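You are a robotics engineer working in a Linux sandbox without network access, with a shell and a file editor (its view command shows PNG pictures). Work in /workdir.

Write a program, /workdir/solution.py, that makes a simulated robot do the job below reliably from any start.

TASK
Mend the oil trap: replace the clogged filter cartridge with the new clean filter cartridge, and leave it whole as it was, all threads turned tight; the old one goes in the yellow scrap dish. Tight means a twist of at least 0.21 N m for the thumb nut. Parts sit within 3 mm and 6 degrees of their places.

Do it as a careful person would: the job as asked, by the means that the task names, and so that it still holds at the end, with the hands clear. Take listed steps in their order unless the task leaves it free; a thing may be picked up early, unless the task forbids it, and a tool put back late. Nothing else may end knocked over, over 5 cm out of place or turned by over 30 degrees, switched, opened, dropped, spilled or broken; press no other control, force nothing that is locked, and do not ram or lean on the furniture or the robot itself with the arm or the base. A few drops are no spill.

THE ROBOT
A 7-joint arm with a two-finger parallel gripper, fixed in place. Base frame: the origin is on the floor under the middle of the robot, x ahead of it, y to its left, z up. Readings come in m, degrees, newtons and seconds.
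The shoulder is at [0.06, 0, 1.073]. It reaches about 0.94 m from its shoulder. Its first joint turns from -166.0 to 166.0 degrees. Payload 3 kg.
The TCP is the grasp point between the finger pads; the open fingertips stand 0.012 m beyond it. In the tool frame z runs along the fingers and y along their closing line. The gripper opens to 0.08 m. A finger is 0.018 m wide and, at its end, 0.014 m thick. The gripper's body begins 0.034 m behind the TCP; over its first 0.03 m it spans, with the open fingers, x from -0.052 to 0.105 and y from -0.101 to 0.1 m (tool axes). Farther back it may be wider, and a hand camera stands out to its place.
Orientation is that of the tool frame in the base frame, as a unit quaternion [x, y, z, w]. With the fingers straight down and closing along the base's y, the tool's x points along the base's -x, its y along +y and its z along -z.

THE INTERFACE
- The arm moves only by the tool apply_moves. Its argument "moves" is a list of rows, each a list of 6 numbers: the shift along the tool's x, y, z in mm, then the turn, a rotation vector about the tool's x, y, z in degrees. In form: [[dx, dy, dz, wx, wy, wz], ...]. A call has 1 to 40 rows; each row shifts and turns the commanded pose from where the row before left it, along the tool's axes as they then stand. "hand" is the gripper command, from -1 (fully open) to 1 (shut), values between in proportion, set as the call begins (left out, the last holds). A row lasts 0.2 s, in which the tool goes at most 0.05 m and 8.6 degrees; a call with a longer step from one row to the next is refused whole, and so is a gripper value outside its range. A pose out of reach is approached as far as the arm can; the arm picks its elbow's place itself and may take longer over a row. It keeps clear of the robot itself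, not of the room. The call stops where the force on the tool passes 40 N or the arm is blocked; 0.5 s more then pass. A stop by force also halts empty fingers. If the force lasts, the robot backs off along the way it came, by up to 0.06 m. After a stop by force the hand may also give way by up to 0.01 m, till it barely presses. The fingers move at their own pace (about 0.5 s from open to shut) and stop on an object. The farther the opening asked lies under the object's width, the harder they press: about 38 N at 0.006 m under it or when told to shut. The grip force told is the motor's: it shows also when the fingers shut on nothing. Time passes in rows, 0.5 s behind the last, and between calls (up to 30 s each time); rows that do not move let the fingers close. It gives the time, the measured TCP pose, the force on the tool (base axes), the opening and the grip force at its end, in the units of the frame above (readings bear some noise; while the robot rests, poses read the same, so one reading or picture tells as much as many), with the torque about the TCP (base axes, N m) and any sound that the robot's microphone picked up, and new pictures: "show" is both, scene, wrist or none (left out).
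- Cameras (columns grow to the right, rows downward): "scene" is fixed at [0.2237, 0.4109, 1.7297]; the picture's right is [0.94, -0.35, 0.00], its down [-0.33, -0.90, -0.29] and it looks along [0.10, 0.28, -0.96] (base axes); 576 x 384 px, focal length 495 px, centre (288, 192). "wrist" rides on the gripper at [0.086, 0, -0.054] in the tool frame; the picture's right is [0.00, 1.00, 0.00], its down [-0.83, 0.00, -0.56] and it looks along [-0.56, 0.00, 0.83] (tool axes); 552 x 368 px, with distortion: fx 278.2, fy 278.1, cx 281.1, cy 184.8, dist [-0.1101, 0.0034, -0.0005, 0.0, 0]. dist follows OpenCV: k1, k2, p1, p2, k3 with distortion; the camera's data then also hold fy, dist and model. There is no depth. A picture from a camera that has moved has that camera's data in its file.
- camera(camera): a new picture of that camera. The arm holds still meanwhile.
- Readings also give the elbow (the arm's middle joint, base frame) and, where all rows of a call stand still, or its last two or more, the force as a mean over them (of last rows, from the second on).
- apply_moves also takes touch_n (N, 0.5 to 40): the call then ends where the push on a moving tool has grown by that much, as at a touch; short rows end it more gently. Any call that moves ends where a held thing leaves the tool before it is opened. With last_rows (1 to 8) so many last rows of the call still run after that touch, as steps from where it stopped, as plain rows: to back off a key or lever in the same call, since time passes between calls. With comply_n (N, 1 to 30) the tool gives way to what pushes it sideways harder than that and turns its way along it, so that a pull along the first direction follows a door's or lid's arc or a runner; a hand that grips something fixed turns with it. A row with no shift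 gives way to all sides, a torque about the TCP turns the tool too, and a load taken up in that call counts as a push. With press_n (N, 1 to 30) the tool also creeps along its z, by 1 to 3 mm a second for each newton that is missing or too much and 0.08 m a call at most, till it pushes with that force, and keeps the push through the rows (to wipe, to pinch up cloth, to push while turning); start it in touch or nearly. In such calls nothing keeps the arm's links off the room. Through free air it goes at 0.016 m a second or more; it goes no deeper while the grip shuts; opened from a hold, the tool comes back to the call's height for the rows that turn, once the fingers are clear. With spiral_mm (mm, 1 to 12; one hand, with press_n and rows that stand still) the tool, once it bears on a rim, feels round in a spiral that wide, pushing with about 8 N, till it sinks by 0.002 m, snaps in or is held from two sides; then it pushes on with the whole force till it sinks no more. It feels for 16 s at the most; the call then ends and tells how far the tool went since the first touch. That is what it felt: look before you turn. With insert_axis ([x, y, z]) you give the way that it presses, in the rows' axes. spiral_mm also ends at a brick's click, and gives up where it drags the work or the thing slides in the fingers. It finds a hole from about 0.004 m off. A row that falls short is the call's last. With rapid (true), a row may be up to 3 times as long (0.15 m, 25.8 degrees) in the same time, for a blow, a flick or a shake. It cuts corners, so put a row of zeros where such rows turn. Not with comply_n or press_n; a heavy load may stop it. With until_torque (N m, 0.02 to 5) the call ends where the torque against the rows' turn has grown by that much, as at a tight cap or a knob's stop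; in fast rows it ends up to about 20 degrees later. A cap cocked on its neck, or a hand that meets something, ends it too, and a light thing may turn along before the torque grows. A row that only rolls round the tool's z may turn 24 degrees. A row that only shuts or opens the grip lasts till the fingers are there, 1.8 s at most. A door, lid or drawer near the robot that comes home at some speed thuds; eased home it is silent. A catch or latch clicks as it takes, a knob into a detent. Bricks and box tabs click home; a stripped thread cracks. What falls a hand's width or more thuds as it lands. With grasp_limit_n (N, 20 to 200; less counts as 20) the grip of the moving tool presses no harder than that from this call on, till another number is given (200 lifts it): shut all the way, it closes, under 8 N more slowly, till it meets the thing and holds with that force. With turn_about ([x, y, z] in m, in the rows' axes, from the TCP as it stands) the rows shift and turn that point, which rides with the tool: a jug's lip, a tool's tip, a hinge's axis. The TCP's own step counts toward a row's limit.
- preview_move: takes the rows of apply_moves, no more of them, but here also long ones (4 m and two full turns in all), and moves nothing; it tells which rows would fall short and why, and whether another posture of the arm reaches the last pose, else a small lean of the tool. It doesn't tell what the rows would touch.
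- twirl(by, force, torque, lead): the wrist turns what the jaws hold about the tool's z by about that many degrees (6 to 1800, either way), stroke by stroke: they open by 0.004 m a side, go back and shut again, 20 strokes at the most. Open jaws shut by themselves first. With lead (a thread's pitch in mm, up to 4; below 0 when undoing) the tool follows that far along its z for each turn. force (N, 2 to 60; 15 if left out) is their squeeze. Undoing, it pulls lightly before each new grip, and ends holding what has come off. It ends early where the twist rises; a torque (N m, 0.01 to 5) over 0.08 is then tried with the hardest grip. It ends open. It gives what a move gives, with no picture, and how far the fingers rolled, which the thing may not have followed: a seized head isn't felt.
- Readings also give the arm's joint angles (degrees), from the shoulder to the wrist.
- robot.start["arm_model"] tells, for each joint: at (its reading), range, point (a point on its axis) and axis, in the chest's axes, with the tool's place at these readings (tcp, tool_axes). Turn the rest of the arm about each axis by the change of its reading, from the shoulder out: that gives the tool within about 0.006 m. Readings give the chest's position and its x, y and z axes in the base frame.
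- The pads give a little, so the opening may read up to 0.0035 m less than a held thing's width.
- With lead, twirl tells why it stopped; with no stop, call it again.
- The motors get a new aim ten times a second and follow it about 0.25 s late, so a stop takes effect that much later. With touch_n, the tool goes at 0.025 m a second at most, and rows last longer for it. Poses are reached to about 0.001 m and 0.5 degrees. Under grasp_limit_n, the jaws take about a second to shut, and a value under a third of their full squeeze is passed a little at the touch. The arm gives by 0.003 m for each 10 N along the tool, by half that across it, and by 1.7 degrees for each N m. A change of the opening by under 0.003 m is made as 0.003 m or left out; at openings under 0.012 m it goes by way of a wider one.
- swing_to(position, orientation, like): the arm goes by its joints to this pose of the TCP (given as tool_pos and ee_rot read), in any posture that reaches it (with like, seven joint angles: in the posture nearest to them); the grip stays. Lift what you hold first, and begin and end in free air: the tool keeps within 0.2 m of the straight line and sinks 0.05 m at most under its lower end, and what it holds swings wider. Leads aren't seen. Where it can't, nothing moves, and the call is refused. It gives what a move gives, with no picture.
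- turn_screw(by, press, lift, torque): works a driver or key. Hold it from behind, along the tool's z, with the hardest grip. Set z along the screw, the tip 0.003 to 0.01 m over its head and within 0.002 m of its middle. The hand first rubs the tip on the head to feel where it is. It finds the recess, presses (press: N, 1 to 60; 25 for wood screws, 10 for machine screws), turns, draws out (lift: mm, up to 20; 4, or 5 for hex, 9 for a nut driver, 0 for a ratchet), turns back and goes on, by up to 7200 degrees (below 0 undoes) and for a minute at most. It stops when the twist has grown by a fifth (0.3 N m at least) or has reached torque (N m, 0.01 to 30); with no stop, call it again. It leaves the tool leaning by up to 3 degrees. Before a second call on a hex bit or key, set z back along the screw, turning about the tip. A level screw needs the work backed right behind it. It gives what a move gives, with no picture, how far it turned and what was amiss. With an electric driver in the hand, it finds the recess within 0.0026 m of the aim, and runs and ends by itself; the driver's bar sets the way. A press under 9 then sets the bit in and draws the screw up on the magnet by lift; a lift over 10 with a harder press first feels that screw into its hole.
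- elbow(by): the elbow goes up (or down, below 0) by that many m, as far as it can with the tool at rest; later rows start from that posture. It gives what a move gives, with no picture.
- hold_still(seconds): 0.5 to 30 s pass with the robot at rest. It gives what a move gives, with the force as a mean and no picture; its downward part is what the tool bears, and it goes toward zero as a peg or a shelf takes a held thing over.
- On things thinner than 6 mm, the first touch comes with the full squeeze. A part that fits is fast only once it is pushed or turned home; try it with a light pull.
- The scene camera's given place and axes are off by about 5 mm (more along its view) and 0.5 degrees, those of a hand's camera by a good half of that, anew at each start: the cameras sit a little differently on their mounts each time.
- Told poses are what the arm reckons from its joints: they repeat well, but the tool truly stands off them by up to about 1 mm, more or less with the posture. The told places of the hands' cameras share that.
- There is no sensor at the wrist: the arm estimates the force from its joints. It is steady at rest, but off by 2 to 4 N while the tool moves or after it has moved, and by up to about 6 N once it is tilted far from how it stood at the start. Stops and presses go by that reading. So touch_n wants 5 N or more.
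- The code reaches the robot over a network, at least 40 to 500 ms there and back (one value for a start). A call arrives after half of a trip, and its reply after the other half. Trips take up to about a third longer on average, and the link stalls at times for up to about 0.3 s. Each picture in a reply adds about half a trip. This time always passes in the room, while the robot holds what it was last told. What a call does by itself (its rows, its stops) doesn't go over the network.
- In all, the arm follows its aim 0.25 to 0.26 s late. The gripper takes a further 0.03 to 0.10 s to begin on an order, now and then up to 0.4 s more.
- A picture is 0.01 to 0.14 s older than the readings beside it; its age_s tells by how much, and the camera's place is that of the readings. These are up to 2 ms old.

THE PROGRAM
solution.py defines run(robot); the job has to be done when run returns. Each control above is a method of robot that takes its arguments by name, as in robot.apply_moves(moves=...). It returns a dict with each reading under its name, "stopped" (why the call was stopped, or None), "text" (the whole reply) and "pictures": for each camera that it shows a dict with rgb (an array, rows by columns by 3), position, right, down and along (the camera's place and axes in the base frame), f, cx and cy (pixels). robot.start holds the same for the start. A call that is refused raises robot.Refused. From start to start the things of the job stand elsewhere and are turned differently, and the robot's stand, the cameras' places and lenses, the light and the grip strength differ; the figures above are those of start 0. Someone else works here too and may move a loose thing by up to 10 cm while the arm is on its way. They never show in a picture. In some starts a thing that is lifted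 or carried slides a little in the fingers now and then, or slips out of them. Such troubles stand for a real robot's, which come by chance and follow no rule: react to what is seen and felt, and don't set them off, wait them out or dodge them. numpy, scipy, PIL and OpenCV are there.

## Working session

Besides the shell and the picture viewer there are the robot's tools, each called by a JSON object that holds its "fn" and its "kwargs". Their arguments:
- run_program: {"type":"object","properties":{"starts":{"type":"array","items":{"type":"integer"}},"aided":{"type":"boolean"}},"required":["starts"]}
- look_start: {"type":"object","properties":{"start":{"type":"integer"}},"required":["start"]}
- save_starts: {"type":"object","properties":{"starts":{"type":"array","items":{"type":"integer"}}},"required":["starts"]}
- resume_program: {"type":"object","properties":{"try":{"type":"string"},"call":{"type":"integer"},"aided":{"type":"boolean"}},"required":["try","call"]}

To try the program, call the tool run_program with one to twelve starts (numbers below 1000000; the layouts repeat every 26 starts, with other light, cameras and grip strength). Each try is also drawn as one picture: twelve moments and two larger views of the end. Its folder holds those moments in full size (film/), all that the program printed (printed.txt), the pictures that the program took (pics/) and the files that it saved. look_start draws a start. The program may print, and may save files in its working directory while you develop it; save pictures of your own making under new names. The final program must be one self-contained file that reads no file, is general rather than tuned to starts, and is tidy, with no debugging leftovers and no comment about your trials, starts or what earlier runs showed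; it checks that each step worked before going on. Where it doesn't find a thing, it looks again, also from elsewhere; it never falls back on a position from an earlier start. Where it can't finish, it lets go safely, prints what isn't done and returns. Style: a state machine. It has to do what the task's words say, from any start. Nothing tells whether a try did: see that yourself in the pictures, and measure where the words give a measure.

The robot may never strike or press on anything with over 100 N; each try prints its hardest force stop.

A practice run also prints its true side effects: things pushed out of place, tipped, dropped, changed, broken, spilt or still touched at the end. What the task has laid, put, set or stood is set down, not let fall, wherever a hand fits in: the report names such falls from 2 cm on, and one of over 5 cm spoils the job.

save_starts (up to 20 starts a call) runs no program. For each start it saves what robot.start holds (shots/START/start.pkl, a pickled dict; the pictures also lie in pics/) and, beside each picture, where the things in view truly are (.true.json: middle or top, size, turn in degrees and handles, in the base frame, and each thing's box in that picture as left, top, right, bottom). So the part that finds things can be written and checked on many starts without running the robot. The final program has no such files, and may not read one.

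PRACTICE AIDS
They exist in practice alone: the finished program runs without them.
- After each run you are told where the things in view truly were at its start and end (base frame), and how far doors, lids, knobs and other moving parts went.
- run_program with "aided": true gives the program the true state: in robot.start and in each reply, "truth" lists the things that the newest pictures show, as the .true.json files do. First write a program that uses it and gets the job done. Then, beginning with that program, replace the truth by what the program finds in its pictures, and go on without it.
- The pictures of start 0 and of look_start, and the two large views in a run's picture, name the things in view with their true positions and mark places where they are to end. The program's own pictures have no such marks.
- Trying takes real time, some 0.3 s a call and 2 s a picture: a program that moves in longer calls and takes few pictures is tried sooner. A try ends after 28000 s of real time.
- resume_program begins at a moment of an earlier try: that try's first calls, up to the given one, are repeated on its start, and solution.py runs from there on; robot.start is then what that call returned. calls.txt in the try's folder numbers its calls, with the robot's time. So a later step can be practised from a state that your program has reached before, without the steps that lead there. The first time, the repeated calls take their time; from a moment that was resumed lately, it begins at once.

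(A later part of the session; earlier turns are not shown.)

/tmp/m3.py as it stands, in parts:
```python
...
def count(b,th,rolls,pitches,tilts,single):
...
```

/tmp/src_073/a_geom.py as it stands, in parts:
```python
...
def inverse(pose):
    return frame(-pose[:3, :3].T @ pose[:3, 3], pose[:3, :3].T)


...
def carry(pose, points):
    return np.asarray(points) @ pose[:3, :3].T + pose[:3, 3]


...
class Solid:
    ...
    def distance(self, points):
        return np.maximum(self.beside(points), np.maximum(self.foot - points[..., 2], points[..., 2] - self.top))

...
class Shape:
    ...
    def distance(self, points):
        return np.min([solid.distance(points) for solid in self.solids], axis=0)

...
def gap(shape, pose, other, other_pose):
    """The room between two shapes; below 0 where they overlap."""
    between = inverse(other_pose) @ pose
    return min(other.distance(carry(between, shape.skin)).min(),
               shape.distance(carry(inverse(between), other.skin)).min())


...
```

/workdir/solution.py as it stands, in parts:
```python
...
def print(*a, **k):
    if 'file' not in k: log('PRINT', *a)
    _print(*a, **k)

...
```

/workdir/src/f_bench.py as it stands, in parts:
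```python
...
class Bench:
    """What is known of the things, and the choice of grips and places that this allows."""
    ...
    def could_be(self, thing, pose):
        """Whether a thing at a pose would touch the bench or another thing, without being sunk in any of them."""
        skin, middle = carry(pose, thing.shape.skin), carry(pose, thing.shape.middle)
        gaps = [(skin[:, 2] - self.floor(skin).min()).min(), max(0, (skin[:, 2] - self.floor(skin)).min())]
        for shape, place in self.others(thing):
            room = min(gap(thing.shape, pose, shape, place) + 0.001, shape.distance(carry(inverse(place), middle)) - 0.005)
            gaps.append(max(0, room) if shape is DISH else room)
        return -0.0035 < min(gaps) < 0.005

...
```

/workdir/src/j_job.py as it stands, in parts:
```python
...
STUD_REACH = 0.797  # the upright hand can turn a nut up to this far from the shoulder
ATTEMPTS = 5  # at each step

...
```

```bash
cd /workdir && sed -i 's/^ATTEMPTS = 5 /ATTEMPTS = 8 /' src/j_job.py && python3 dev/mk.py final && awk 'length>120{print FILENAME":"FNR": "length}' src/*.py; python3 -m pyflakes solution.py 2>&1 | head; head -20 solution.py; cat dev/mk.py; python3 - <<'E'
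import ast,re,collections
s=open('/workdir/solution.py').read(); t=ast.parse(s)
names=set()
for n in ast.walk(t):
    if isinstance(n,(ast.FunctionDef,ast.ClassDef)): names.add(n.name)
    if isinstance(n,ast.Name) and isinstance(n.ctx,ast.Store): names.add(n.id)
    if isinstance(n,ast.Attribute) and isinstance(n.ctx,ast.Store): names.add(n.attr)
    if isinstance(n,ast.alias): names.add(n.asname or n.name)
used=collections.Counter([n.id for n in ast.walk(t) if isinstance(n,ast.Name) and isinstance(n.ctx,ast.Load)]+[n.attr for n in ast.walk(t) if isinstance(n,ast.Attribute) and isinstance(n.ctx,ast.Load)])
print(sorted(n for n in names if not used[n]))
print(re.findall(r'.*(?:truth|pickle|open\(|trial|\brun \d|start \d|TODO|debug).*',s))
E
```

```text
2269 lines
src/f_bench.py:170: 123
python3.13: No module named pyflakes
from contextlib import contextmanager, suppress
from copy import copy
from enum import Enum
from functools import cache, cached_property
from itertools import islice, product

import cv2
import numpy as np
from scipy.spatial.transform import Rotation


# ------------------------------------------------------------------ geometry

UP = np.array([0.0, 0.0, 1.0])


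def turn(axis, degrees):
    return Rotation.from_euler(axis, degrees, degrees=True).as_matrix()


"usage: mk.py [resume=runs/..../st_x.pkl] [stop=STATE] [extra=file.py] | final"
import sys,glob,os
src=''.join(open(f).read() for f in sorted(glob.glob('/workdir/src/*.py')))
open('/workdir/core.py','w').write(src)
o=dict(a.split('=') for a in sys.argv[1:] if '=' in a)
if 'final' not in sys.argv:
    r=o.get('resume'); r=r and os.path.abspath(glob.glob(r)[0])
    src+=open('/workdir/dev/hooks.py').read()+f"\nRESUME={r!r}\nSTOP={o.get('stop')!r}\n"
    if 'extra' in o: src+=open(o['extra']).read()
compile(src,'s','exec'); open('/workdir/solution.py','w').write(src); print(len(src.split('\n')),'lines')
['_', '__init__', 'bring_trap_near', 'fit_bar', 'fit_bowl', 'fit_clean', 'fit_nuts', 'gather', 'give_up', 'inspect', 'lift_bar', 'lift_bowl', 'put_trap_back', 'ready_cartridge', 'recover', 'run', 'scrap_clogged', 'survey', 'undo_nuts']
[]
```

```bash
cd /workdir && cat src/c_view.py src/d_find.py
```

```text
# -------------------------------------------------------------------- seeing

EDGE_CONTRAST = 6.0  # grey levels across 2 px at which an edge counts half


def grain_of(rgb):
    """The direction of the edges at each pixel, as a doubled angle of length up to 1."""
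    dx, dy = (cv2.Sobel(rgb, cv2.CV_32F, *order, scale=0.25) for order in ((1, 0), (0, 1)))
    xx, yy, xy = (dx * dx).sum(2), (dy * dy).sum(2), (dx * dy).sum(2)
    return cv2.GaussianBlur(np.dstack([xx - yy, 2 * xy]) / (xx + yy + 2 * EDGE_CONTRAST ** 2)[..., None], (0, 0), 1.2)


class View:
    """A picture with its camera's place and lens."""

    def __init__(self, picture):
        self.rgb = cv2.GaussianBlur(picture["rgb"].astype(np.float32), (0, 0), 0.7)
        self.grain = grain_of(self.rgb)
        axes = Rotation.from_matrix(np.column_stack([picture[key] for key in ("right", "down", "along")]))
        self.pose = frame(picture["position"], axes.as_matrix())
        self.focal = np.array([picture["f"], picture.get("fy", picture["f"])])
        self.centre = np.array([picture["cx"], picture["cy"]])
        self.dist = np.array(picture.get("dist", np.zeros(5)))
        self.gain = 1.0  # makes up for a picture that is too dark or too bright

    def shrunk(self, scale):
        """The same view with fewer pixels."""
        if scale > 0.95:
            return self
        small = copy(self)
        small.rgb = cv2.resize(self.rgb, None, fx=scale, fy=scale, interpolation=cv2.INTER_AREA)
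        small.focal, small.centre = self.focal * scale, (self.centre + 0.5) * scale - 0.5
        small.grain = grain_of(small.rgb)
        return small

    def pixels(self, points):
        """Where points given in the camera's own frame show; far outside if they cannot."""
        depth = np.maximum(points[..., 2], 1e-4)
        x, y = points[..., 0] / depth, points[..., 1] / depth
        k1, k2, p1, p2, k3 = self.dist
        r2 = x * x + y * y
        gain = np.where(r2 < 2.4, 1 + r2 * (k1 + r2 * (k2 + r2 * k3)), 9.0)
        bent = (x * gain + 2 * p1 * x * y + p2 * (r2 + 2 * x * x), y * gain + p1 * (r2 + 2 * y * y) + 2 * p2 * x * y)
        return np.stack(bent, -1) * self.focal + self.centre

    def project(self, points):
        return self.pixels(carry(inverse(self.pose), points))

    def covers(self, pixels, margin=2):
        rows, columns = self.rgb.shape[:2]
        return ((pixels >= margin) & (pixels <= (columns - 1 - margin, rows - 1 - margin))).all(-1)

    def sample(self, pixels, image=None):
        """The picture (or an image like it) at a table of pixels; 0 outside."""
        where = np.clip(pixels, -9, 9999).astype(np.float32)
        return cv2.remap(self.rgb if image is None else image, where, None, cv2.INTER_LINEAR)

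    def painted(self, paint):
        """How well each pixel's colour goes with a paint, from 0 to 1."""
        return paint(*tones(self.rgb * self.gain)).astype(np.float32)

    def coloured(self, shape, pose):
        """How far the picture has a shape's colour where it would show at a pose, from 0 to 1."""
        colours = self.sample(self.project(carry(pose, shape.spots))[None])
        return ramp(shape.paint(*tones(colours * self.gain)).mean(), 0.15, 0.55)

    @cached_property
    def mat(self):
        return self.painted(mint)

    def likeness(self, points, ways):
        """How well the picture shows each row of a table of edge pieces (in the camera's frame), up to 1."""
        pixels = self.pixels(points)
        dx, dy = np.moveaxis(self.pixels(points + 1e-4 * ways) - pixels, -1, 0)
        grain, size = self.sample(pixels, self.grain), np.hypot(dx, dy) + 1e-9
        shown = np.maximum((size * self.covers(pixels, 0)).sum(1), 0.6 * np.median(size, 1) * size.shape[1])
        return ((grain[..., 0] * (dy * dy - dx * dx) - grain[..., 1] * 2 * dx * dy) / size).sum(1) / shown

    def stands_out(self, shape, seen):
        """For poses in the camera's frame: how far the shape's colour differs from the ground round it as it should.
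        Glass tints the board greener and the mat bluer."""
        inner = np.median(self.sample(self.pixels(carry_all(seen, shape.spots))), 1)[:, None]
        circle = ring(1.1 * np.hypot(shape.span, shape.middle[2]), 0, 0.012)[0]
        outer = self.sample(self.pixels(carry_all(seen, shape.middle[None]) + circle))
        if shape.glass:
            (_, blue, green), (_, ground_blue, ground_green) = tones(inner), tones(outer)
            greener = ramp(green - ground_green, 0.008, 0.022) * ramp(green - ground_green, 0.12, 0.08)
            bluer = ramp(blue - ground_blue, 0.1, 0.2) * ramp(np.minimum(green, ground_green), 0.08, 0.12)
            return ramp(np.maximum(greener, bluer).mean(1), 0.1, 0.55)
        ratio = np.log((outer + 6) / (inner + 6))
        shade = ratio.mean(-1, keepdims=True)
        return ramp(length(ratio - shade) + 0.25 * np.abs(shade[..., 0]), 0.06, 0.12).mean(1) ** 2


class Sighting:
    """One thing in one picture; placed(x) is its pose in the camera's frame for the unknowns x."""

    def __init__(self, view, shape, placed, blockers=()):
        self.view, self.shape, self.placed, self.blockers = view, shape, placed, blockers

    def outline(self, x):
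        """The edge points in plain view, with their pixels and the normals there."""
        pose = self.placed(x)
        points, ways = self.shape.edges(inverse(pose)[:3, 3])
        pixels = self.view.pixels(carry(pose, points))
        along = self.view.pixels(carry(pose, points + 1e-4 * ways)) - pixels
        keep = self.view.covers(pixels, 4)
        for shape, place in self.blockers:
            into = inverse(place)
            keep &= ~shape.hides(carry(into @ pose, points), into[:3, 3], 0.0008)
        normals = along[:, ::-1] * (1, -1) / (length(along)[:, None] + 1e-9)
        self.share = keep.mean()
        return points[keep], ways[keep], pixels[keep], normals[keep]

    def contrast(self, pixels, normals, offsets):
        """How fast the colour changes across the outline, at these offsets (px) from it."""
        across = np.r_[offsets[0] - 1, offsets[0] - 0.5, offsets, offsets[-1] + 0.5, offsets[-1] + 1]
        line = pixels[:, None] + across[:, None] * normals[:, None]
        sideways = (normals[:, ::-1] * (1, -1))[:, None]
        colours = sum(self.view.sample(line + shift * sideways) for shift in (-1.5, 0, 1.5)) / 3
        return length(colours[:, 4:] - colours[:, :-4])

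    def measure(self, x, reach):
        """Pairs the outline with the likeliest picture edge within reach (px)."""
        self.points, self.ways, pixels, self.normals = self.outline(x)
        self.found, self.trust = pixels, np.zeros(len(pixels))
        if not len(pixels):
            return
        offsets = np.arange(-reach - 0.5, reach + 0.6, 0.5)
        change = self.contrast(pixels, self.normals, offsets)
        before, here, after = change[:, :-2], change[:, 1:-1], change[:, 2:]
        merit = (here >= before) * (here > after) * here ** 2 / (here ** 2 + EDGE_CONTRAST ** 2)
        best = np.arange(len(pixels)), np.argmax(merit * np.exp(-(offsets[1:-1] / reach) ** 2), 1)
        bend = np.minimum(before[best] - 2 * here[best] + after[best], -1e-6)
        offset = offsets[1:-1][best[1]] + np.clip(0.25 * (before[best] - after[best]) / bend, -0.25, 0.25)
        self.found, self.trust = pixels + offset[:, None] * self.normals, merit[best]

    def misfit(self, x):
        return ((self.view.pixels(carry(self.placed(x), self.points)) - self.found) * self.normals).sum(1)

    def support(self, x):
        """How well the picture bears out the visible outline, up to 1."""
        if self.share < 0.25:
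            return 0.0
        pose = self.placed(x)
        return float(self.view.likeness(carry(pose, self.points)[None], self.ways[None] @ pose[:3, :3].T)[0])


def fit(sightings, spread, reaches=(6, 4, 2, 2), start=None):
    """The unknowns that lay the outlines on the picture edges; spread is how far each may be from 0."""
    spread = np.array(spread, float)
    x = np.zeros(len(spread)) if start is None else np.array(start, float)

    def misfits(at):
        return np.concatenate([sighting.misfit(at) for sighting in sightings])

    for reach in reaches:
        for sighting in sightings:
            sighting.measure(x, reach)
        trust = np.concatenate([sighting.trust for sighting in sightings])
        misfit = misfits(x)
        slopes = np.column_stack([(misfits(x + step) - misfit) * 100 for step in np.diag(spread / 100)])
        change = np.zeros(len(x))
        for _ in range(8):
            weight = trust / (1 + ((misfit + slopes @ change) / (0.4 * reach)) ** 2) ** 2
            change = -np.linalg.solve(slopes.T @ (slopes * weight[:, None]) + np.eye(len(x)),
                                      slopes.T @ (weight * misfit) + x / spread)
        x = x + change * spread
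    return x


def spun(poses, degrees):
    """The poses, each turned about its own z by its angle."""
    turns = np.tile(np.eye(4), (len(poses), 1, 1))
    turns[:, :3, :3] = Rotation.from_rotvec(np.outer(degrees, UP), degrees=True).as_matrix()
    return poses @ turns


def grid(centre, reach, step):
    """Points on a level disc."""
    line = step * np.arange(-(reach // step), reach // step + 1)
    shifts = np.stack(np.meshgrid(line, line, 0), -1).reshape(-1, 3)
    return centre + shifts[length(shifts) <= reach]


def posed(points, attitudes):
    """Poses at each of the points, turned like each of the attitudes."""
    poses = np.tile(attitudes, (len(points), 1, 1, 1))
    poses[:, :, :3, 3] = points[:, None]
    return poses.reshape(-1, 4, 4)


def yawed(angles, axes=np.eye(3)):
    """Poses at the origin: the axes, turned about the vertical by each of the angles."""
    return np.array([frame(axes=turn("z", angle) @ axes) for angle in angles])


def in_batches(rate, items):
    """Rates many items a batch at a time, to spare memory."""
    return np.concatenate([rate(some) for some in np.array_split(items, len(items) // 2000 + 1)])


def likeliest(view, shape, shifts, stances, count=5, spacing=0.005, outlined=True):
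    """Weighs each of the stances, moved by each of the shifts. Gives the poses at which the picture looks most like
    the shape, no two of them close together."""
    stances, painted = np.array(stances), view.painted(shape.paint)

    def poses(picks):
        moved = stances[picks % len(stances)]
        moved[:, :3, 3] += shifts[picks // len(stances)]
        return moved

    def eyes(picks):
        moved = poses(picks)
        return np.einsum("nji,nj->ni", moved[:, :3, :3], view.pose[:3, 3] - moved[:, :3, 3])

    def as_seen(picks):
        seen = inverse(view.pose) @ poses(picks)
        return spun(seen, bearing(eyes(picks).T)) if shape.round else seen

    def shown(picks):
        return view.covers(view.project(carry_all(poses(picks), shape.middle[None])[:, 0]), 0)

    def by_colour(picks):
        seen = as_seen(picks)
        pixels = view.pixels(carry_all(seen, shape.spots))
        share = view.sample(pixels, painted).sum(1) / np.maximum(view.covers(pixels, 0).sum(1), 0.8 * len(shape.spots))
        return share * view.stands_out(shape, seen) if shape.glass else share

    def by_outline(picks):
        seen = as_seen(picks)
        return view.likeness(carry_all(seen, points), carry_all(seen, ways) - seen[:, None, :3, 3])

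    kept = np.flatnonzero(in_batches(shown, np.arange(len(shifts) * len(stances))))
    if not len(kept):
        return []
    score = in_batches(by_colour, kept)
    if outlined:
        sights = in_batches(eyes, kept)
        eye = np.median(sights, 0)
        if shape.round:
            eye = np.array([np.median(length(sights[:, :2])), 0, eye[2]])
        points, ways = (part[::max(1, len(part) // 70)] for part in shape.edges(eye))
        best = np.argsort(-score)[:max(1, np.sum(score > 0.6 * score.max()))]
        kept, score = kept[best], score[best] * in_batches(by_outline, kept[best])
    found, feet = [], in_batches(lambda picks: poses(picks)[:, :3, 3].copy(), kept)
    while len(found) < count and score.max() > 0:
        found.extend(poses(kept[[score.argmax()]]))
        score[length(feet - found[-1][:3, 3]) < spacing] = 0
    return found


def tumbles(shape):
    """Attitudes in which a shape leans every way."""
    if shape.round:
        return np.vstack([yawed(360 * shares(1 + 360 * np.sin(np.radians(tilt)), 15), tilted(tilt))
                          for tilt in range(0, 181 if shape is NUT else 91, 15)])
    return np.vstack([yawed(360 * shares(360 * np.cos(np.radians(slope)), 7), turn("xy", (roll, slope)))
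                      for slope in range(4, 70, 8) for roll in (-45, 0, 45, 90)])


def likeliest_tumbled(views, shape, middles, count=16):
    """Weighs all attitudes at those of the middles that have the shape's colour. Gives the poses at which all the
    pictures look most like the shape."""
    core = copy(shape)
    core.spots = shape.middle + 0.004 * np.vstack([np.eye(3), -np.eye(3)])
    painted = [view.painted(shape.paint) for view in views]

    def by_colour(poses, spots):
        return np.mean([view.sample(view.project(carry_all(poses, spots)), paint).mean(1)
                        for view, paint in zip(views, painted)], 0)

    def as_blob(poses):
        return by_colour(poses, core.spots) * np.mean([view.stands_out(core, inverse(view.pose) @ poses)
                                                       for view in views], 0)

    def by_outline(poses, view):
        seen = inverse(view.pose) @ poses
        points, ways = (part[::max(1, len(part) // 50)] for part in shape.edges(inverse(seen[0])[:3, 3]))
        return view.likeness(carry_all(seen, points), carry_all(seen, ways) - seen[:, None, :3, 3])

    middles = middles[np.argsort(-in_batches(as_blob, posed(middles - shape.middle, yawed([0]))))[:1000]]
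    rated = []
    for attitude in tumbles(shape):
        poses = posed(middles, [attitude]) @ frame(-shape.middle)
        colour = by_colour(poses, shape.spots)
        best = np.argsort(-colour, kind="stable")[:500 if shape.round else 40]
        score = colour[best] * np.mean([by_outline(poses[best], view) for view in views], 0)
        rated.append((score.max(), poses[best[score.argmax()]]))
    return [pose for _, pose in sorted(rated, key=lambda pair: -pair[0])[:count]]


def settle_in(looks, shape, pose):
    """Support and pose of a shape's best fit near a pose, in several views with their blockers; it may turn any way."""
    pivot = pose @ frame(shape.middle)

    def placed(view):
        return lambda x: inverse(view.pose) @ pivot @ nudge(x) @ frame(-shape.middle)

    sightings = [Sighting(view, shape, placed(view), [(other, inverse(view.pose) @ place) for other, place in blockers])
                 for view, blockers in looks]
    x = fit(sightings, [0.005] * 3 + [15, 15, 1e-7 if shape.round else 15], (6, 5, 4, 3, 2, 2))
    pose = pivot @ nudge(x) @ frame(-shape.middle)
    supports = sorted(sighting.support(x) * sighting.view.coloured(shape, pose) for sighting in sightings)
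    return np.mean(supports[-2:]), pose


def settle(view, shape, pose, spread, axes=np.eye(3), blockers=(), reaches=(5, 3, 2)):
    """Support and pose of a shape's best fit near a pose; it may shift along and turn about the axes by spread."""
    pivot = frame(carry(pose, shape.middle), axes)
    into, rest = inverse(view.pose), inverse(pivot) @ pose
    sighting = Sighting(view, shape, lambda x: into @ pivot @ nudge(x) @ rest,
                        [(other, into @ place) for other, place in blockers])
    x = fit([sighting], np.maximum(spread, 1e-7), reaches)
    return sighting.support(x), pivot @ nudge(x) @ rest
```

```bash
cd /workdir && cat > /tmp/e.py <<'E'
def rep(f,a,b):
    s=open('src/'+f).read(); assert s.count(a)==1,(f,a,s.count(a)); open('src/'+f,'w').write(s.replace(a,b))
rep('f_bench.py','''            room = min(gap(thing.shape, pose, shape, place) + 0.001, shape.distance(carry(inverse(place), middle)) - 0.005)
''','''            room = min(gap(thing.shape, pose, shape, place) + 0.001,
                       shape.distance(carry(inverse(place), middle)) - 0.005)
''')
rep('a_geom.py','from contextlib import','''"""Mends the oil trap: opens it, puts the clogged cartridge in the scrap dish, fits the clean one and closes it again.

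The state machine is the class Job at the end. It works through Handling and Threads, which move the Arm, look with
the Eyes and keep what they know of the things in the Bench.
"""

from contextlib import''')
E
python3 /tmp/e.py && python3 dev/mk.py final && awk 'length>120{print FILENAME":"FNR": "length}' solution.py; cp solution.py /tmp/solution_075.py; rm -rf /tmp/src_075; cp -r src /tmp/src_075
```

```text
2276 lines
```

{"fn": "run_program", "kwargs": {"starts": [500,501,502,503,504,505,506,507,508,509,510,511]}}

```text
start 500: the program ran to its end; ended at 758 s after 395 calls; force stops 0; side effects: none; picture: runs/075_start500/film.png
truly, at the start (base frame, m): oil trap base middle [0.455, 0.636, 0.787], turned 13.0 degrees; clean filter cartridge middle [0.465, 0.477, 0.753], turned 121.0 degrees; trap bowl middle [0.455, 0.636, 0.788], turned 13.0 degrees; clamp bar middle [0.455, 0.636, 0.827], turned 13.0 degrees; thumb nut middle [0.401, 0.623, 0.84], turned 13.0 degrees; thumb nut middle [0.51, 0.648, 0.84], turned 13.0 degrees; clogged filter cartridge middle [0.455, 0.636, 0.78], turned 13.0 degrees; yellow scrap dish top [0.195, 0.552, 0.732], turned -101.0 degrees; scrap dish middle [0.195, 0.552, 0.74], turned -101.0 degrees; parts board middle [0.344, 0.551, 0.727], turned 5.0 degrees
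truly, at the end (base frame, m): oil trap base middle [0.457, 0.634, 0.787], turned 9.0 degrees; clean filter cartridge middle [0.457, 0.634, 0.78], turned 166.0 degrees; trap bowl middle [0.457, 0.635, 0.788], turned 79.0 degrees; clamp bar middle [0.456, 0.634, 0.827], turned 9.0 degrees; thumb nut middle [0.402, 0.625, 0.84], turned -172.0 degrees; thumb nut middle [0.512, 0.643, 0.841], turned 80.0 degrees; clogged filter cartridge middle [0.191, 0.55, 0.757], turned 31.0 degrees; yellow scrap dish top [0.195, 0.552, 0.732], turned -101.0 degrees; parts board middle [0.344, 0.551, 0.727], turned 5.0 degrees; scrap dish middle [0.195, 0.552, 0.74], turned -101.0 degrees; yellow toner plug middle [0.634, 0.592, 0.726], turned -180.0 degrees; yellow toner plug middle [0.656, 0.652, 0.726], turned 180.0 degrees; purple toner plug middle [0.677, 0.592, 0.726], turned -180.0 degrees; oil trap leaflet middle [0.282, 0.875, 0.853], turned 3.0 degrees; purple toner plug middle [0.698, 0.652, 0.726], turned 180.0 degrees; red toner plug middle [0.719, 0.592, 0.726], turned -180.0 degrees
The oil trap is mended, and the clogged cartridge is in the scrap dish.

start 501: the program ran to its end; ended at 784 s after 409 calls; force stops 0; side effects: none; picture: runs/075_start501/film.png
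truly, at the start (base frame, m): oil trap base middle [0.365, 0.655, 0.787], turned 5.0 degrees; clean filter cartridge middle [0.527, 0.696, 0.753], turned 139.0 degrees; trap bowl middle [0.365, 0.655, 0.788], turned 5.0 degrees; clamp bar middle [0.365, 0.655, 0.827], turned 5.0 degrees; thumb nut middle [0.309, 0.65, 0.84], turned 5.0 degrees; thumb nut middle [0.42, 0.66, 0.84], turned 5.0 degrees; clogged filter cartridge middle [0.365, 0.655, 0.78], turned 5.0 degrees; yellow scrap dish top [0.16, 0.773, 0.732], turned 3.0 degrees; parts board middle [0.353, 0.702, 0.727], turned 3.0 degrees
truly, at the end (base frame, m): oil trap base middle [0.364, 0.656, 0.787], turned 2.0 degrees; clean filter cartridge middle [0.364, 0.656, 0.78], turned 125.0 degrees; trap bowl middle [0.365, 0.655, 0.788], turned 42.0 degrees; clamp bar middle [0.364, 0.656, 0.827], turned 2.0 degrees; thumb nut middle [0.308, 0.654, 0.84], turned -162.0 degrees; thumb nut middle [0.42, 0.657, 0.84], turned -3.0 degrees; clogged filter cartridge middle [0.161, 0.77, 0.757], turned 13.0 degrees; yellow scrap dish top [0.16, 0.773, 0.732], turned 3.0 degrees; parts board middle [0.353, 0.702, 0.727], turned 3.0 degrees; scrap dish middle [0.16, 0.773, 0.74], turned 3.0 degrees
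The oil trap is mended, and the clogged cartridge is in the scrap dish.

start 502: the program ran to its end; ended at 919 s after 447 calls; force stops 0; side effects: none; picture: runs/075_start502/film.png
truly, at the start (base frame, m): oil trap base middle [0.288, 0.678, 0.787], turned -50.0 degrees; clean filter cartridge middle [0.177, 0.634, 0.753], turned -81.0 degrees; trap bowl middle [0.288, 0.678, 0.788], turned -50.0 degrees; clamp bar middle [0.288, 0.678, 0.827], turned -50.0 degrees; thumb nut middle [0.252, 0.721, 0.84], turned -50.0 degrees; thumb nut middle [0.324, 0.634, 0.84], turned -50.0 degrees; clogged filter cartridge middle [0.288, 0.678, 0.78], turned -50.0 degrees; yellow scrap dish top [0.094, 0.747, 0.732], turned 129.0 degrees; parts board middle [0.195, 0.667, 0.727], turned -47.0 degrees; scrap dish middle [0.094, 0.747, 0.74], turned 129.0 degrees
truly, at the end (base frame, m): oil trap base middle [0.287, 0.677, 0.787], turned -50.0 degrees; clean filter cartridge middle [0.286, 0.677, 0.78], turned -7.0 degrees; trap bowl middle [0.287, 0.677, 0.788], turned -26.0 degrees; clamp bar middle [0.286, 0.677, 0.827], turned -51.0 degrees; thumb nut middle [0.251, 0.72, 0.84], turned -169.0 degrees; thumb nut middle [0.322, 0.633, 0.84], turned 179.0 degrees; clogged filter cartridge middle [0.095, 0.747, 0.757], turned -36.0 degrees; yellow scrap dish top [0.094, 0.747, 0.732], turned 129.0 degrees; parts board middle [0.195, 0.667, 0.727], turned -47.0 degrees; scrap dish middle [0.094, 0.747, 0.74], turned 129.0 degrees; yellow toner plug middle [0.443, 0.465, 0.726], turned 135.0 degrees; oil trap leaflet middle [0.402, 0.86, 0.853], turned -46.0 degrees; yellow toner plug middle [0.5, 0.492, 0.726], turned 135.0 degrees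; purple toner plug middle [0.473, 0.435, 0.726], turned 135.0 degrees; purple toner plug middle [0.531, 0.462, 0.726], turned 135.0 degrees; red toner plug middle [0.503, 0.405, 0.726], turned 135.0 degrees
Trying to fit the bowl: the arm did not get where it was sent (stopped in row 4: the held thing left the tool; the commanded pose is now the measured one).
Trying to screw on the thumb nuts: the arm did not get where it was sent (stopped in row 5: the held thing left the tool; the commanded pose is now the measured one).
The oil trap is mended, and the clogged cartridge is in the scrap dish.

start 503: the program ran to its end; ended at 827 s after 425 calls; force stops 0; side effects: none; picture: runs/075_start503/film.png
truly, at the start (base frame, m): oil trap base middle [0.464, 0.682, 0.787], turned -9.0 degrees; clean filter cartridge middle [0.533, 0.588, 0.753], turned -91.0 degrees; trap bowl middle [0.464, 0.682, 0.788], turned -9.0 degrees; clamp bar middle [0.464, 0.682, 0.827], turned -9.0 degrees; thumb nut middle [0.409, 0.691, 0.84], turned -9.0 degrees; thumb nut middle [0.519, 0.673, 0.84], turned -9.0 degrees; clogged filter cartridge middle [0.464, 0.682, 0.78], turned -9.0 degrees; yellow scrap dish top [0.257, 0.648, 0.732], turned -10.0 degrees; scrap dish middle [0.257, 0.648, 0.74], turned -10.0 degrees
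truly, at the end (base frame, m): oil trap base middle [0.464, 0.683, 0.787], turned -9.0 degrees; clean filter cartridge middle [0.464, 0.683, 0.78], turned -84.0 degrees; trap bowl middle [0.465, 0.683, 0.788], turned 0.0 degrees; clamp bar middle [0.464, 0.683, 0.827], turned -9.0 degrees; thumb nut middle [0.409, 0.692, 0.84], turned -94.0 degrees; thumb nut middle [0.52, 0.674, 0.84], turned -39.0 degrees; clogged filter cartridge middle [0.257, 0.649, 0.757], turned -14.0 degrees; yellow scrap dish top [0.257, 0.648, 0.732], turned -10.0 degrees; parts board middle [0.407, 0.655, 0.727], turned -3.0 degrees; scrap dish middle [0.257, 0.648, 0.74], turned -10.0 degrees; oil trap leaflet middle [0.378, 0.96, 0.853], turned 3.0 degrees; yellow toner plug middle [0.734, 0.692, 0.726], turned -180.0 degrees
The oil trap is mended, and the clogged cartridge is in the scrap dish.

start 504: the program ran to its end; ended at 819 s after 436 calls; force stops 0; side effects: none; picture: runs/075_start504/film.png
truly, at the start (base frame, m): oil trap base middle [0.282, 0.757, 0.787], turned 31.0 degrees; clean filter cartridge middle [0.184, 0.624, 0.753], turned -13.0 degrees; trap bowl middle [0.282, 0.757, 0.788], turned 31.0 degrees; clamp bar middle [0.282, 0.757, 0.827], turned 31.0 degrees; thumb nut middle [0.234, 0.728, 0.84], turned 31.0 degrees; thumb nut middle [0.33, 0.785, 0.84], turned 31.0 degrees; clogged filter cartridge middle [0.282, 0.757, 0.78], turned 31.0 degrees; yellow scrap dish top [0.047, 0.761, 0.732], turned -124.0 degrees
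truly, at the end (base frame, m): oil trap base middle [0.281, 0.758, 0.787], turned 30.0 degrees; clean filter cartridge middle [0.281, 0.758, 0.78], turned 105.0 degrees; trap bowl middle [0.282, 0.758, 0.788], turned 61.0 degrees; clamp bar middle [0.282, 0.758, 0.827], turned 31.0 degrees; thumb nut middle [0.233, 0.729, 0.84], turned 1.0 degrees; thumb nut middle [0.33, 0.786, 0.84], turned 142.0 degrees; clogged filter cartridge middle [0.048, 0.762, 0.757], turned 23.0 degrees; yellow scrap dish top [0.047, 0.762, 0.732], turned -124.0 degrees; parts board middle [0.148, 0.701, 0.727], turned 3.0 degrees; scrap dish middle [0.047, 0.762, 0.74], turned -124.0 degrees; yellow toner plug middle [0.484, 0.742, 0.726], turned -180.0 degrees; purple toner plug middle [0.527, 0.742, 0.726], turned -180.0 degrees; yellow toner plug middle [0.506, 0.802, 0.726], turned 180.0 degrees; purple toner plug middle [0.548, 0.802, 0.726], turned 180.0 degrees; red toner plug middle [0.569, 0.742, 0.726], turned -180.0 degrees; oil trap leaflet middle [0.123, 1.037, 0.853], turned 12.0 degrees
The oil trap is mended, and the clogged cartridge is in the scrap dish.

start 505: the program ran to its end; ended at 138 s after 61 calls; force stops 0; side effects: none; picture: runs/075_start505/film.png
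truly, at the start (base frame, m): oil trap base middle [0.457, 0.556, 0.787], turned -21.0 degrees; clean filter cartridge middle [0.708, 0.581, 0.753], turned -162.0 degrees; trap bowl middle [0.457, 0.556, 0.788], turned -21.0 degrees; clamp bar middle [0.457, 0.556, 0.827], turned -21.0 degrees; thumb nut middle [0.405, 0.576, 0.84], turned -21.0 degrees; thumb nut middle [0.509, 0.536, 0.84], turned -21.0 degrees; clogged filter cartridge middle [0.457, 0.556, 0.78], turned -21.0 degrees; yellow scrap dish top [0.27, 0.685, 0.732], turned 0.0 degrees
truly, at the end (base frame, m): oil trap base middle [0.457, 0.556, 0.787], turned -21.0 degrees; clean filter cartridge middle [0.708, 0.581, 0.753], turned -162.0 degrees; clamp bar middle [0.457, 0.556, 0.827], turned -21.0 degrees; thumb nut middle [0.405, 0.576, 0.84], turned -21.0 degrees; yellow scrap dish top [0.27, 0.685, 0.732], turned 0.0 degrees; yellow toner plug middle [0.784, 0.642, 0.726], turned -180.0 degrees; purple toner plug middle [0.827, 0.642, 0.726], turned -180.0 degrees; yellow toner plug middle [0.805, 0.702, 0.726], turned -180.0 degrees; red toner plug middle [0.869, 0.642, 0.726], turned -180.0 degrees; purple toner plug middle [0.848, 0.702, 0.726], turned -180.0 degrees; orange toner plug middle [0.912, 0.642, 0.726], turned -180.0 degrees; red toner plug middle [0.89, 0.702, 0.726], turned -180.0 degrees; blue toner plug middle [0.954, 0.642, 0.726], turned -180.0 degrees; parts board middle [0.46, 0.605, 0.727], turned 0.0 degrees; orange toner plug middle [0.933, 0.702, 0.726], turned -180.0 degrees; yellow toner lead middle [0.794, 0.844, 0.722]
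Trying to stand the clean cartridge within reach: something is in the way of the hand.
Trying to stand the clean cartridge within reach: something is in the way of the hand.
Trying to stand the clean cartridge within reach: something is in the way of the hand.
Trying to stand the clean cartridge within reach: something is in the way of the hand.
Trying to stand the clean cartridge within reach: something is in the way of the hand.
Trying to stand the clean cartridge within reach: something is in the way of the hand.
Trying to stand the clean cartridge within reach: something is in the way of the hand.
Trying to stand the clean cartridge within reach: something is in the way of the hand.
Not done: stand the clean cartridge within reach; bring the trap within reach; take off the thumb nuts; take off the clamp bar; take off the bowl; put the clogged cartridge in the scrap dish; fit the clean cartridge; gather the fallen parts; fit the bowl; fit the clamp bar; screw on the thumb nuts; tighten the thumb nuts; put the trap back; check the work.

start 506: the program ran to its end; ended at 860 s after 407 calls; force stops 0; side effects: none; picture: runs/075_start506/film.png
truly, at the start (base frame, m): oil trap base middle [0.783, 0.106, 0.787], turned -42.0 degrees; clean filter cartridge middle [0.764, -0.023, 0.753], turned 145.0 degrees; trap bowl middle [0.783, 0.106, 0.788], turned -42.0 degrees; clamp bar middle [0.783, 0.106, 0.827], turned -42.0 degrees; thumb nut middle [0.742, 0.144, 0.84], turned -42.0 degrees; thumb nut middle [0.825, 0.069, 0.84], turned -42.0 degrees; clogged filter cartridge middle [0.783, 0.106, 0.78], turned -42.0 degrees; yellow scrap dish top [0.603, 0.283, 0.732], turned -110.0 degrees; scrap dish middle [0.603, 0.283, 0.74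], turned -110.0 degrees; parts board middle [0.639, 0.164, 0.727], turned -45.0 degrees
truly, at the end (base frame, m): oil trap base middle [0.782, 0.105, 0.787], turned -44.0 degrees; clean filter cartridge middle [0.782, 0.105, 0.78], turned -137.0 degrees; trap bowl middle [0.782, 0.105, 0.788], turned 6.0 degrees; clamp bar middle [0.782, 0.105, 0.827], turned -44.0 degrees; thumb nut middle [0.741, 0.143, 0.84], turned -156.0 degrees; thumb nut middle [0.822, 0.066, 0.84], turned -173.0 degrees; clogged filter cartridge middle [0.603, 0.283, 0.757], turned -22.0 degrees; yellow scrap dish top [0.603, 0.283, 0.732], turned -110.0 degrees; parts board middle [0.639, 0.164, 0.727], turned -45.0 degrees; scrap dish middle [0.603, 0.283, 0.74], turned -110.0 degrees; yellow toner plug middle [0.867, -0.03, 0.726], turned 135.0 degrees; yellow toner plug middle [0.925, -0.003, 0.726], turned 135.0 degrees; purple toner plug middle [0.897, -0.06, 0.726], turned 135.0 degrees; oil trap leaflet middle [0.854, 0.398, 0.853], turned -43.0 degrees; purple toner plug middle [0.955, -0.033, 0.726], turned 135.0 degrees; red toner plug middle [0.927, -0.09, 0.726], turned 135.0 degrees
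The oil trap is mended, and the clogged cartridge is in the scrap dish.

start 507: the program ran to its end; ended at 796 s after 421 calls; force stops 0; side effects: none; picture: runs/075_start507/film.png
truly, at the start (base frame, m): oil trap base middle [0.456, 0.605, 0.787], turned -7.0 degrees; clean filter cartridge middle [0.607, 0.562, 0.753], turned 125.0 degrees; trap bowl middle [0.456, 0.605, 0.788], turned -7.0 degrees; clamp bar middle [0.456, 0.605, 0.827], turned -7.0 degrees; thumb nut middle [0.401, 0.612, 0.84], turned -7.0 degrees; thumb nut middle [0.512, 0.598, 0.84], turned -7.0 degrees; clogged filter cartridge middle [0.456, 0.605, 0.78], turned -7.0 degrees; yellow scrap dish top [0.251, 0.696, 0.732], turned -4.0 degrees; purple face towel middle [-0.026, 0.7, 0.743], its own corners [[-0.104, 0.628, 0.728], [0.053, 0.622, 0.739], [0.045, 0.764, 0.753], [-0.082, 0.716, 0.763]], 29% lying open; white towel dish middle [-0.025, 0.7, 0.74], turned 0.0 degrees
truly, at the end (base frame, m): oil trap base middle [0.458, 0.605, 0.787], turned -9.0 degrees; clean filter cartridge middle [0.458, 0.605, 0.78], turned 53.0 degrees; trap bowl middle [0.458, 0.605, 0.788], turned -73.0 degrees; clamp bar middle [0.458, 0.605, 0.827], turned -9.0 degrees; thumb nut middle [0.402, 0.614, 0.84], turned 179.0 degrees; thumb nut middle [0.513, 0.596, 0.84], turned 41.0 degrees; clogged filter cartridge middle [0.252, 0.696, 0.757], turned 10.0 degrees; yellow scrap dish top [0.251, 0.696, 0.732], turned -4.0 degrees; parts board middle [0.435, 0.602, 0.727], turned -4.0 degrees; scrap dish middle [0.251, 0.696, 0.74], turned -4.0 degrees; oil trap leaflet middle [0.398, 0.92, 0.853], turned 3.0 degrees; yellow toner plug middle [0.734, 0.642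, 0.726], turned -180.0 degrees
Trying to fit the bowl: the arm did not get where it was sent (stopped in row 5: the held thing left the tool; the commanded pose is now the measured one).
The oil trap is mended, and the clogged cartridge is in the scrap dish.

start 508: the program ran to its end; ended at 1042 s after 479 calls; force stops 0; side effects: none; picture: runs/075_start508/film.png
truly, at the start (base frame, m): oil trap base middle [0.289, 0.762, 0.787], turned 25.0 degrees; clean filter cartridge middle [0.465, 0.68, 0.753], turned 125.0 degrees; trap bowl middle [0.289, 0.762, 0.788], turned 25.0 degrees; clamp bar middle [0.289, 0.762, 0.827], turned 25.0 degrees; thumb nut middle [0.238, 0.738, 0.84], turned 25.0 degrees; thumb nut middle [0.34, 0.785, 0.84], turned 25.0 degrees; clogged filter cartridge middle [0.289, 0.762, 0.78], turned 25.0 degrees; yellow scrap dish top [0.07, 0.785, 0.732], turned 0.0 degrees; parts board middle [0.26, 0.705, 0.727], turned 0.0 degrees; scrap dish middle [0.07, 0.785, 0.74], turned 0.0 degrees
truly, at the end (base frame, m): oil trap base middle [0.29, 0.762, 0.787], turned 25.0 degrees; clean filter cartridge middle [0.29, 0.762, 0.78], turned 33.0 degrees; trap bowl middle [0.29, 0.762, 0.788], turned -45.0 degrees; clamp bar middle [0.29, 0.762, 0.827], turned 25.0 degrees; thumb nut middle [0.239, 0.739, 0.84], turned -131.0 degrees; thumb nut middle [0.34, 0.785, 0.84], turned -83.0 degrees; clogged filter cartridge middle [0.07, 0.786, 0.757], turned 16.0 degrees; yellow scrap dish top [0.07, 0.785, 0.732], turned 0.0 degrees; parts board middle [0.26, 0.705, 0.727], turned 0.0 degrees; scrap dish middle [0.07, 0.785, 0.74], turned 0.0 degrees; oil trap leaflet middle [0.261, 1.017, 0.853], turned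 4.0 degrees; yellow toner plug middle [0.584, 0.742, 0.726], turned -180.0 degrees
Trying to fit the clean cartridge: the arm did not get where it was sent (stopped in row 7: the held thing left the tool; the commanded pose is now the measured one).
Trying to fit the clean cartridge: the hand cannot get at the clean cartridge.
The oil trap is mended, and the clogged cartridge is in the scrap dish.

start 509: the program ran to its end; ended at 885 s after 447 calls; force stops 0; side effects: none; picture: runs/075_start509/film.png
truly, at the start (base frame, m): oil trap base middle [0.358, 0.683, 0.787], turned -14.0 degrees; clean filter cartridge middle [0.287, 0.541, 0.753], turned -119.0 degrees; trap bowl middle [0.358, 0.683, 0.788], turned -14.0 degrees; clamp bar middle [0.358, 0.683, 0.827], turned -14.0 degrees; thumb nut middle [0.304, 0.697, 0.84], turned -14.0 degrees; thumb nut middle [0.412, 0.669, 0.84], turned -14.0 degrees; clogged filter cartridge middle [0.358, 0.683, 0.78], turned -14.0 degrees; yellow scrap dish top [0.158, 0.685, 0.732], turned 171.0 degrees; parts board middle [0.262, 0.613, 0.727], turned -2.0 degrees; scrap dish middle [0.158, 0.685, 0.74], turned 171.0 degrees
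truly, at the end (base frame, m): oil trap base middle [0.357, 0.682, 0.787], turned -18.0 degrees; clean filter cartridge middle [0.357, 0.682, 0.78], turned -72.0 degrees; trap bowl middle [0.358, 0.682, 0.788], turned -107.0 degrees; clamp bar middle [0.358, 0.682, 0.827], turned -18.0 degrees; thumb nut middle [0.304, 0.699, 0.84], turned 171.0 degrees; thumb nut middle [0.41, 0.665, 0.84], turned -139.0 degrees; clogged filter cartridge middle [0.159, 0.688, 0.757], turned 0.0 degrees; yellow scrap dish top [0.158, 0.685, 0.732], turned 171.0 degrees; parts board middle [0.262, 0.613, 0.727], turned -2.0 degrees; scrap dish middle [0.158, 0.685, 0.74], turned 171.0 degrees; oil trap leaflet middle [0.272, 0.932, 0.853], turned 4.0 degrees; yellow toner plug middle [0.584, 0.642, 0.726], turned -180.0 degrees; yellow toner plug middle [0.605, 0.702, 0.726], turned -180.0 degrees; purple toner plug middle [0.627, 0.642, 0.726], turned -180.0 degrees; purple toner plug middle [0.648, 0.702, 0.726], turned -180.0 degrees
Trying to screw on the thumb nuts: the fingers have missed the second thumb nut.
The oil trap is mended, and the clogged cartridge is in the scrap dish.

start 510: the program ran to its end; ended at 775 s after 414 calls; force stops 0; side effects: none; picture: runs/075_start510/film.png
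truly, at the start (base frame, m): oil trap base middle [0.271, 0.58, 0.787], turned 6.0 degrees; clean filter cartridge middle [0.487, 0.657, 0.753], turned -83.0 degrees; trap bowl middle [0.271, 0.58, 0.788], turned 6.0 degrees; clamp bar middle [0.271, 0.58, 0.827], turned 6.0 degrees; thumb nut middle [0.216, 0.574, 0.84], turned 6.0 degrees; thumb nut middle [0.327, 0.586, 0.84], turned 6.0 degrees; clogged filter cartridge middle [0.271, 0.58, 0.78], turned 6.0 degrees; yellow scrap dish top [0.129, 0.736, 0.732], turned -1.0 degrees
truly, at the end (base frame, m): oil trap base middle [0.272, 0.58, 0.787], turned 3.0 degrees; clean filter cartridge middle [0.272, 0.581, 0.78], turned -142.0 degrees; trap bowl middle [0.271, 0.581, 0.788], turned 35.0 degrees; clamp bar middle [0.272, 0.581, 0.827], turned 3.0 degrees; thumb nut middle [0.216, 0.577, 0.84], turned -129.0 degrees; thumb nut middle [0.328, 0.584, 0.84], turned -121.0 degrees; clogged filter cartridge middle [0.128, 0.735, 0.757], turned 0.0 degrees; yellow scrap dish top [0.13, 0.736, 0.732], turned -1.0 degrees; parts board middle [0.318, 0.653, 0.727], turned -1.0 degrees; scrap dish middle [0.13, 0.736, 0.74], turned -1.0 degrees
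Trying to fit the bowl: the fingers have missed the bowl.
The oil trap is mended, and the clogged cartridge is in the scrap dish.

start 511: the program ran to its end; ended at 875 s after 431 calls; force stops 0; side effects: none; picture: runs/075_start511/film.png
truly, at the start (base frame, m): oil trap base middle [0.339, 0.714, 0.787], turned 27.0 degrees; clean filter cartridge middle [0.588, 0.585, 0.753], turned 166.0 degrees; trap bowl middle [0.339, 0.714, 0.788], turned 27.0 degrees; clamp bar middle [0.339, 0.714, 0.827], turned 27.0 degrees; thumb nut middle [0.289, 0.688, 0.84], turned 27.0 degrees; thumb nut middle [0.389, 0.739, 0.84], turned 27.0 degrees; clogged filter cartridge middle [0.339, 0.714, 0.78], turned 27.0 degrees; yellow scrap dish top [0.144, 0.722, 0.732], turned 4.0 degrees
truly, at the end (base frame, m): oil trap base middle [0.338, 0.714, 0.787], turned 27.0 degrees; clean filter cartridge middle [0.338, 0.714, 0.78], turned -118.0 degrees; trap bowl middle [0.338, 0.714, 0.788], turned 58.0 degrees; clamp bar middle [0.338, 0.713, 0.827], turned 27.0 degrees; thumb nut middle [0.288, 0.688, 0.84], turned -129.0 degrees; thumb nut middle [0.388, 0.739, 0.84], turned -97.0 degrees; clogged filter cartridge middle [0.146, 0.723, 0.757], turned 17.0 degrees; yellow scrap dish top [0.144, 0.722, 0.732], turned 4.0 degrees; parts board middle [0.34, 0.656, 0.727], turned 4.0 degrees; scrap dish middle [0.144, 0.722, 0.74], turned 4.0 degrees; oil trap leaflet middle [0.348, 0.978, 0.853], turned 3.0 degrees
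The oil trap is mended, and the clogged cartridge is in the scrap dish.
```

View /workdir/runs/075_start505/film.png

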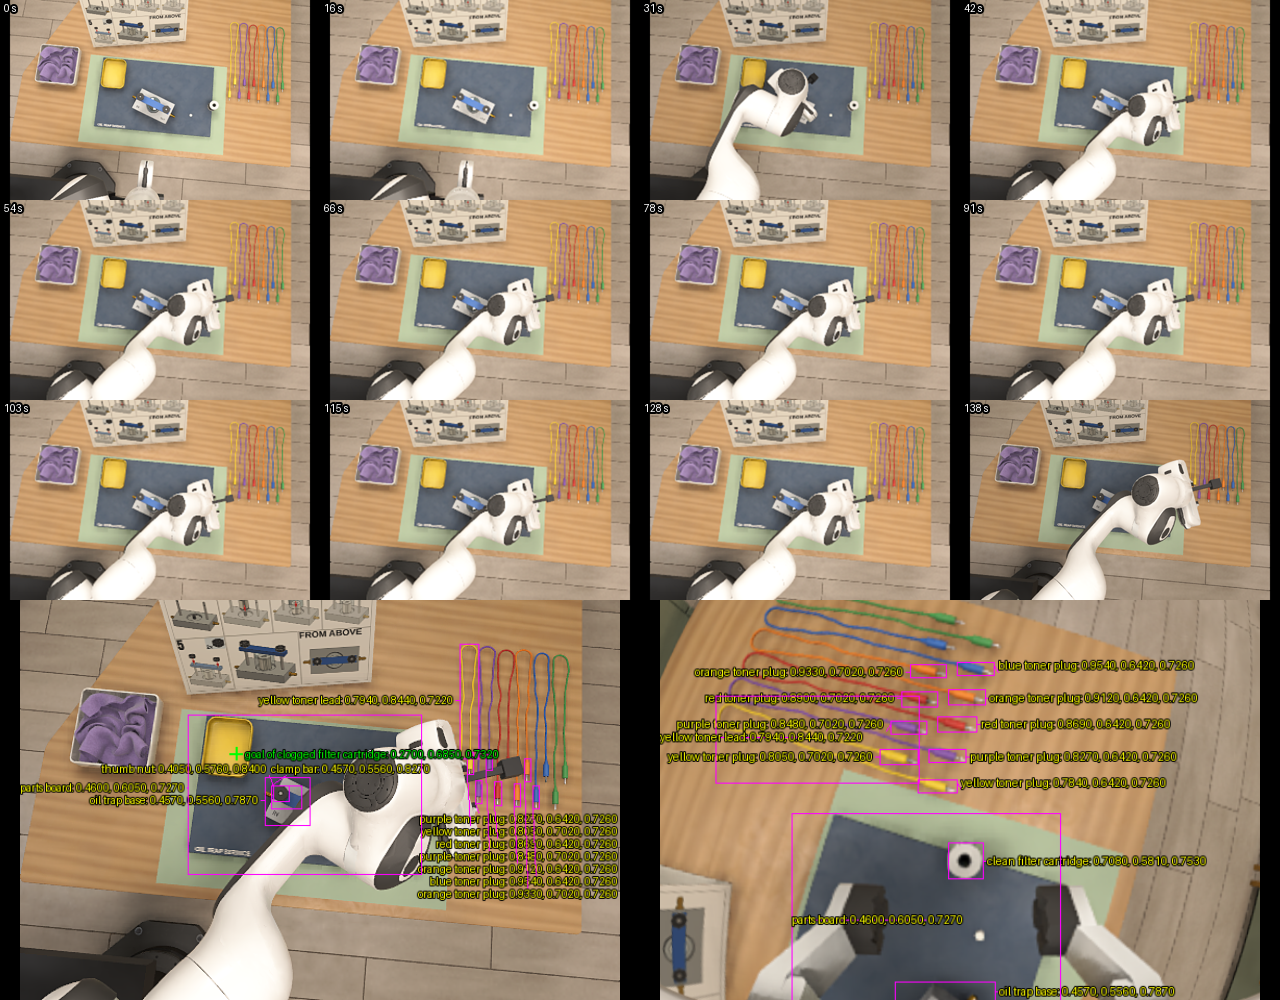

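```bash
cd /workdir; head -30 runs/075_start505/calls.txt; ls runs/075_start505/pics | head -30; for r in runs/0[5-7]*; do n=${r##*start}; [ $((n%26)) = 11 ] && echo $r; done
```

```text
1 1.1 s hold_still
2 1.2 s camera
3 16.3 s apply_moves
4 17.3 s apply_moves
5 19.0 s swing_to
6 21.3 s apply_moves
7 21.4 s camera
8 26.1 s apply_moves
9 26.2 s camera
10 30.9 s apply_moves
11 31.0 s camera
12 33.7 s apply_moves
13 36.5 s apply_moves
14 36.6 s camera
15 37.5 s apply_moves
16 42.3 s apply_moves
17 46.9 s apply_moves
18 47.9 s apply_moves
19 48.6 s apply_moves
20 48.8 s camera
21 49.6 s apply_moves
22 54.3 s apply_moves
23 58.9 s apply_moves
24 59.9 s apply_moves
25 60.7 s apply_moves
26 60.8 s camera
27 61.6 s apply_moves
28 66.5 s apply_moves
29 70.9 s apply_moves
30 71.8 s apply_moves
000_scene.json
000_scene.png
000_wrist.json
000_wrist.png
002_scene.json
002_scene.png
008_wrist.json
008_wrist.png
011_wrist.json
011_wrist.png
014_wrist.json
014_wrist.png
018_wrist.json
018_wrist.png
026_wrist.json
026_wrist.png
034_wrist.json
034_wrist.png
042_wrist.json
042_wrist.png
050_wrist.json
050_wrist.png
058_wrist.json
058_wrist.png
066_wrist.json
066_wrist.png
074_wrist.json
074_wrist.png
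runs/050_start323
runs/061_start349
runs/062_start349
runs/064_start375
runs/068_start401
runs/075_start505
```

```bash
cd /workdir && python3 dev/mk.py stop=UNDO_NUTS
```

```text
2399 lines
```

{"fn": "run_program", "kwargs": {"starts": [505], "aided": true}}

```text
start 505: the program ran to its end; ended at 140 s after 62 calls; force stops 0; side effects: none; picture: runs/076_start505/film.png
truly, at the start (base frame, m): oil trap base middle [0.457, 0.556, 0.787], turned -21.0 degrees; clean filter cartridge middle [0.708, 0.581, 0.753], turned -162.0 degrees; trap bowl middle [0.457, 0.556, 0.788], turned -21.0 degrees; clamp bar middle [0.457, 0.556, 0.827], turned -21.0 degrees; thumb nut middle [0.405, 0.576, 0.84], turned -21.0 degrees; thumb nut middle [0.509, 0.536, 0.84], turned -21.0 degrees; clogged filter cartridge middle [0.457, 0.556, 0.78], turned -21.0 degrees; yellow scrap dish top [0.27, 0.685, 0.732], turned 0.0 degrees
truly, at the end (base frame, m): oil trap base middle [0.457, 0.556, 0.787], turned -21.0 degrees; clean filter cartridge middle [0.708, 0.581, 0.753], turned -162.0 degrees; clamp bar middle [0.457, 0.556, 0.827], turned -21.0 degrees; thumb nut middle [0.405, 0.576, 0.84], turned -21.0 degrees; yellow scrap dish top [0.27, 0.685, 0.732], turned 0.0 degrees; yellow toner plug middle [0.784, 0.642, 0.726], turned -180.0 degrees; purple toner plug middle [0.827, 0.642, 0.726], turned -180.0 degrees; yellow toner plug middle [0.805, 0.702, 0.726], turned -180.0 degrees; red toner plug middle [0.869, 0.642, 0.726], turned -180.0 degrees; purple toner plug middle [0.848, 0.702, 0.726], turned -180.0 degrees; orange toner plug middle [0.912, 0.642, 0.726], turned -180.0 degrees; red toner plug middle [0.89, 0.702,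 0.726], turned -180.0 degrees; blue toner plug middle [0.954, 0.642, 0.726], turned -180.0 degrees; parts board middle [0.46, 0.605, 0.727], turned 0.0 degrees; orange toner plug middle [0.933, 0.702, 0.726], turned -180.0 degrees; yellow toner lead middle [0.794, 0.844, 0.722]
Trying to stand the clean cartridge within reach: something is in the way of the hand.
Trying to stand the clean cartridge within reach: something is in the way of the hand.
Trying to stand the clean cartridge within reach: something is in the way of the hand.
Trying to stand the clean cartridge within reach: something is in the way of the hand.
Trying to stand the clean cartridge within reach: something is in the way of the hand.
Trying to stand the clean cartridge within reach: something is in the way of the hand.
Trying to stand the clean cartridge within reach: something is in the way of the hand.
Trying to stand the clean cartridge within reach: something is in the way of the hand.
Not done: stand the clean cartridge within reach; bring the trap within reach; take off the thumb nuts; take off the clamp bar; take off the bowl; put the clogged cartridge in the scrap dish; fit the clean cartridge; gather the fallen parts; fit the bowl; fit the clamp bar; screw on the thumb nuts; tighten the thumb nuts; put the trap back; check the work.
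calls 62 sim 140s real 118s cpu 17s
```

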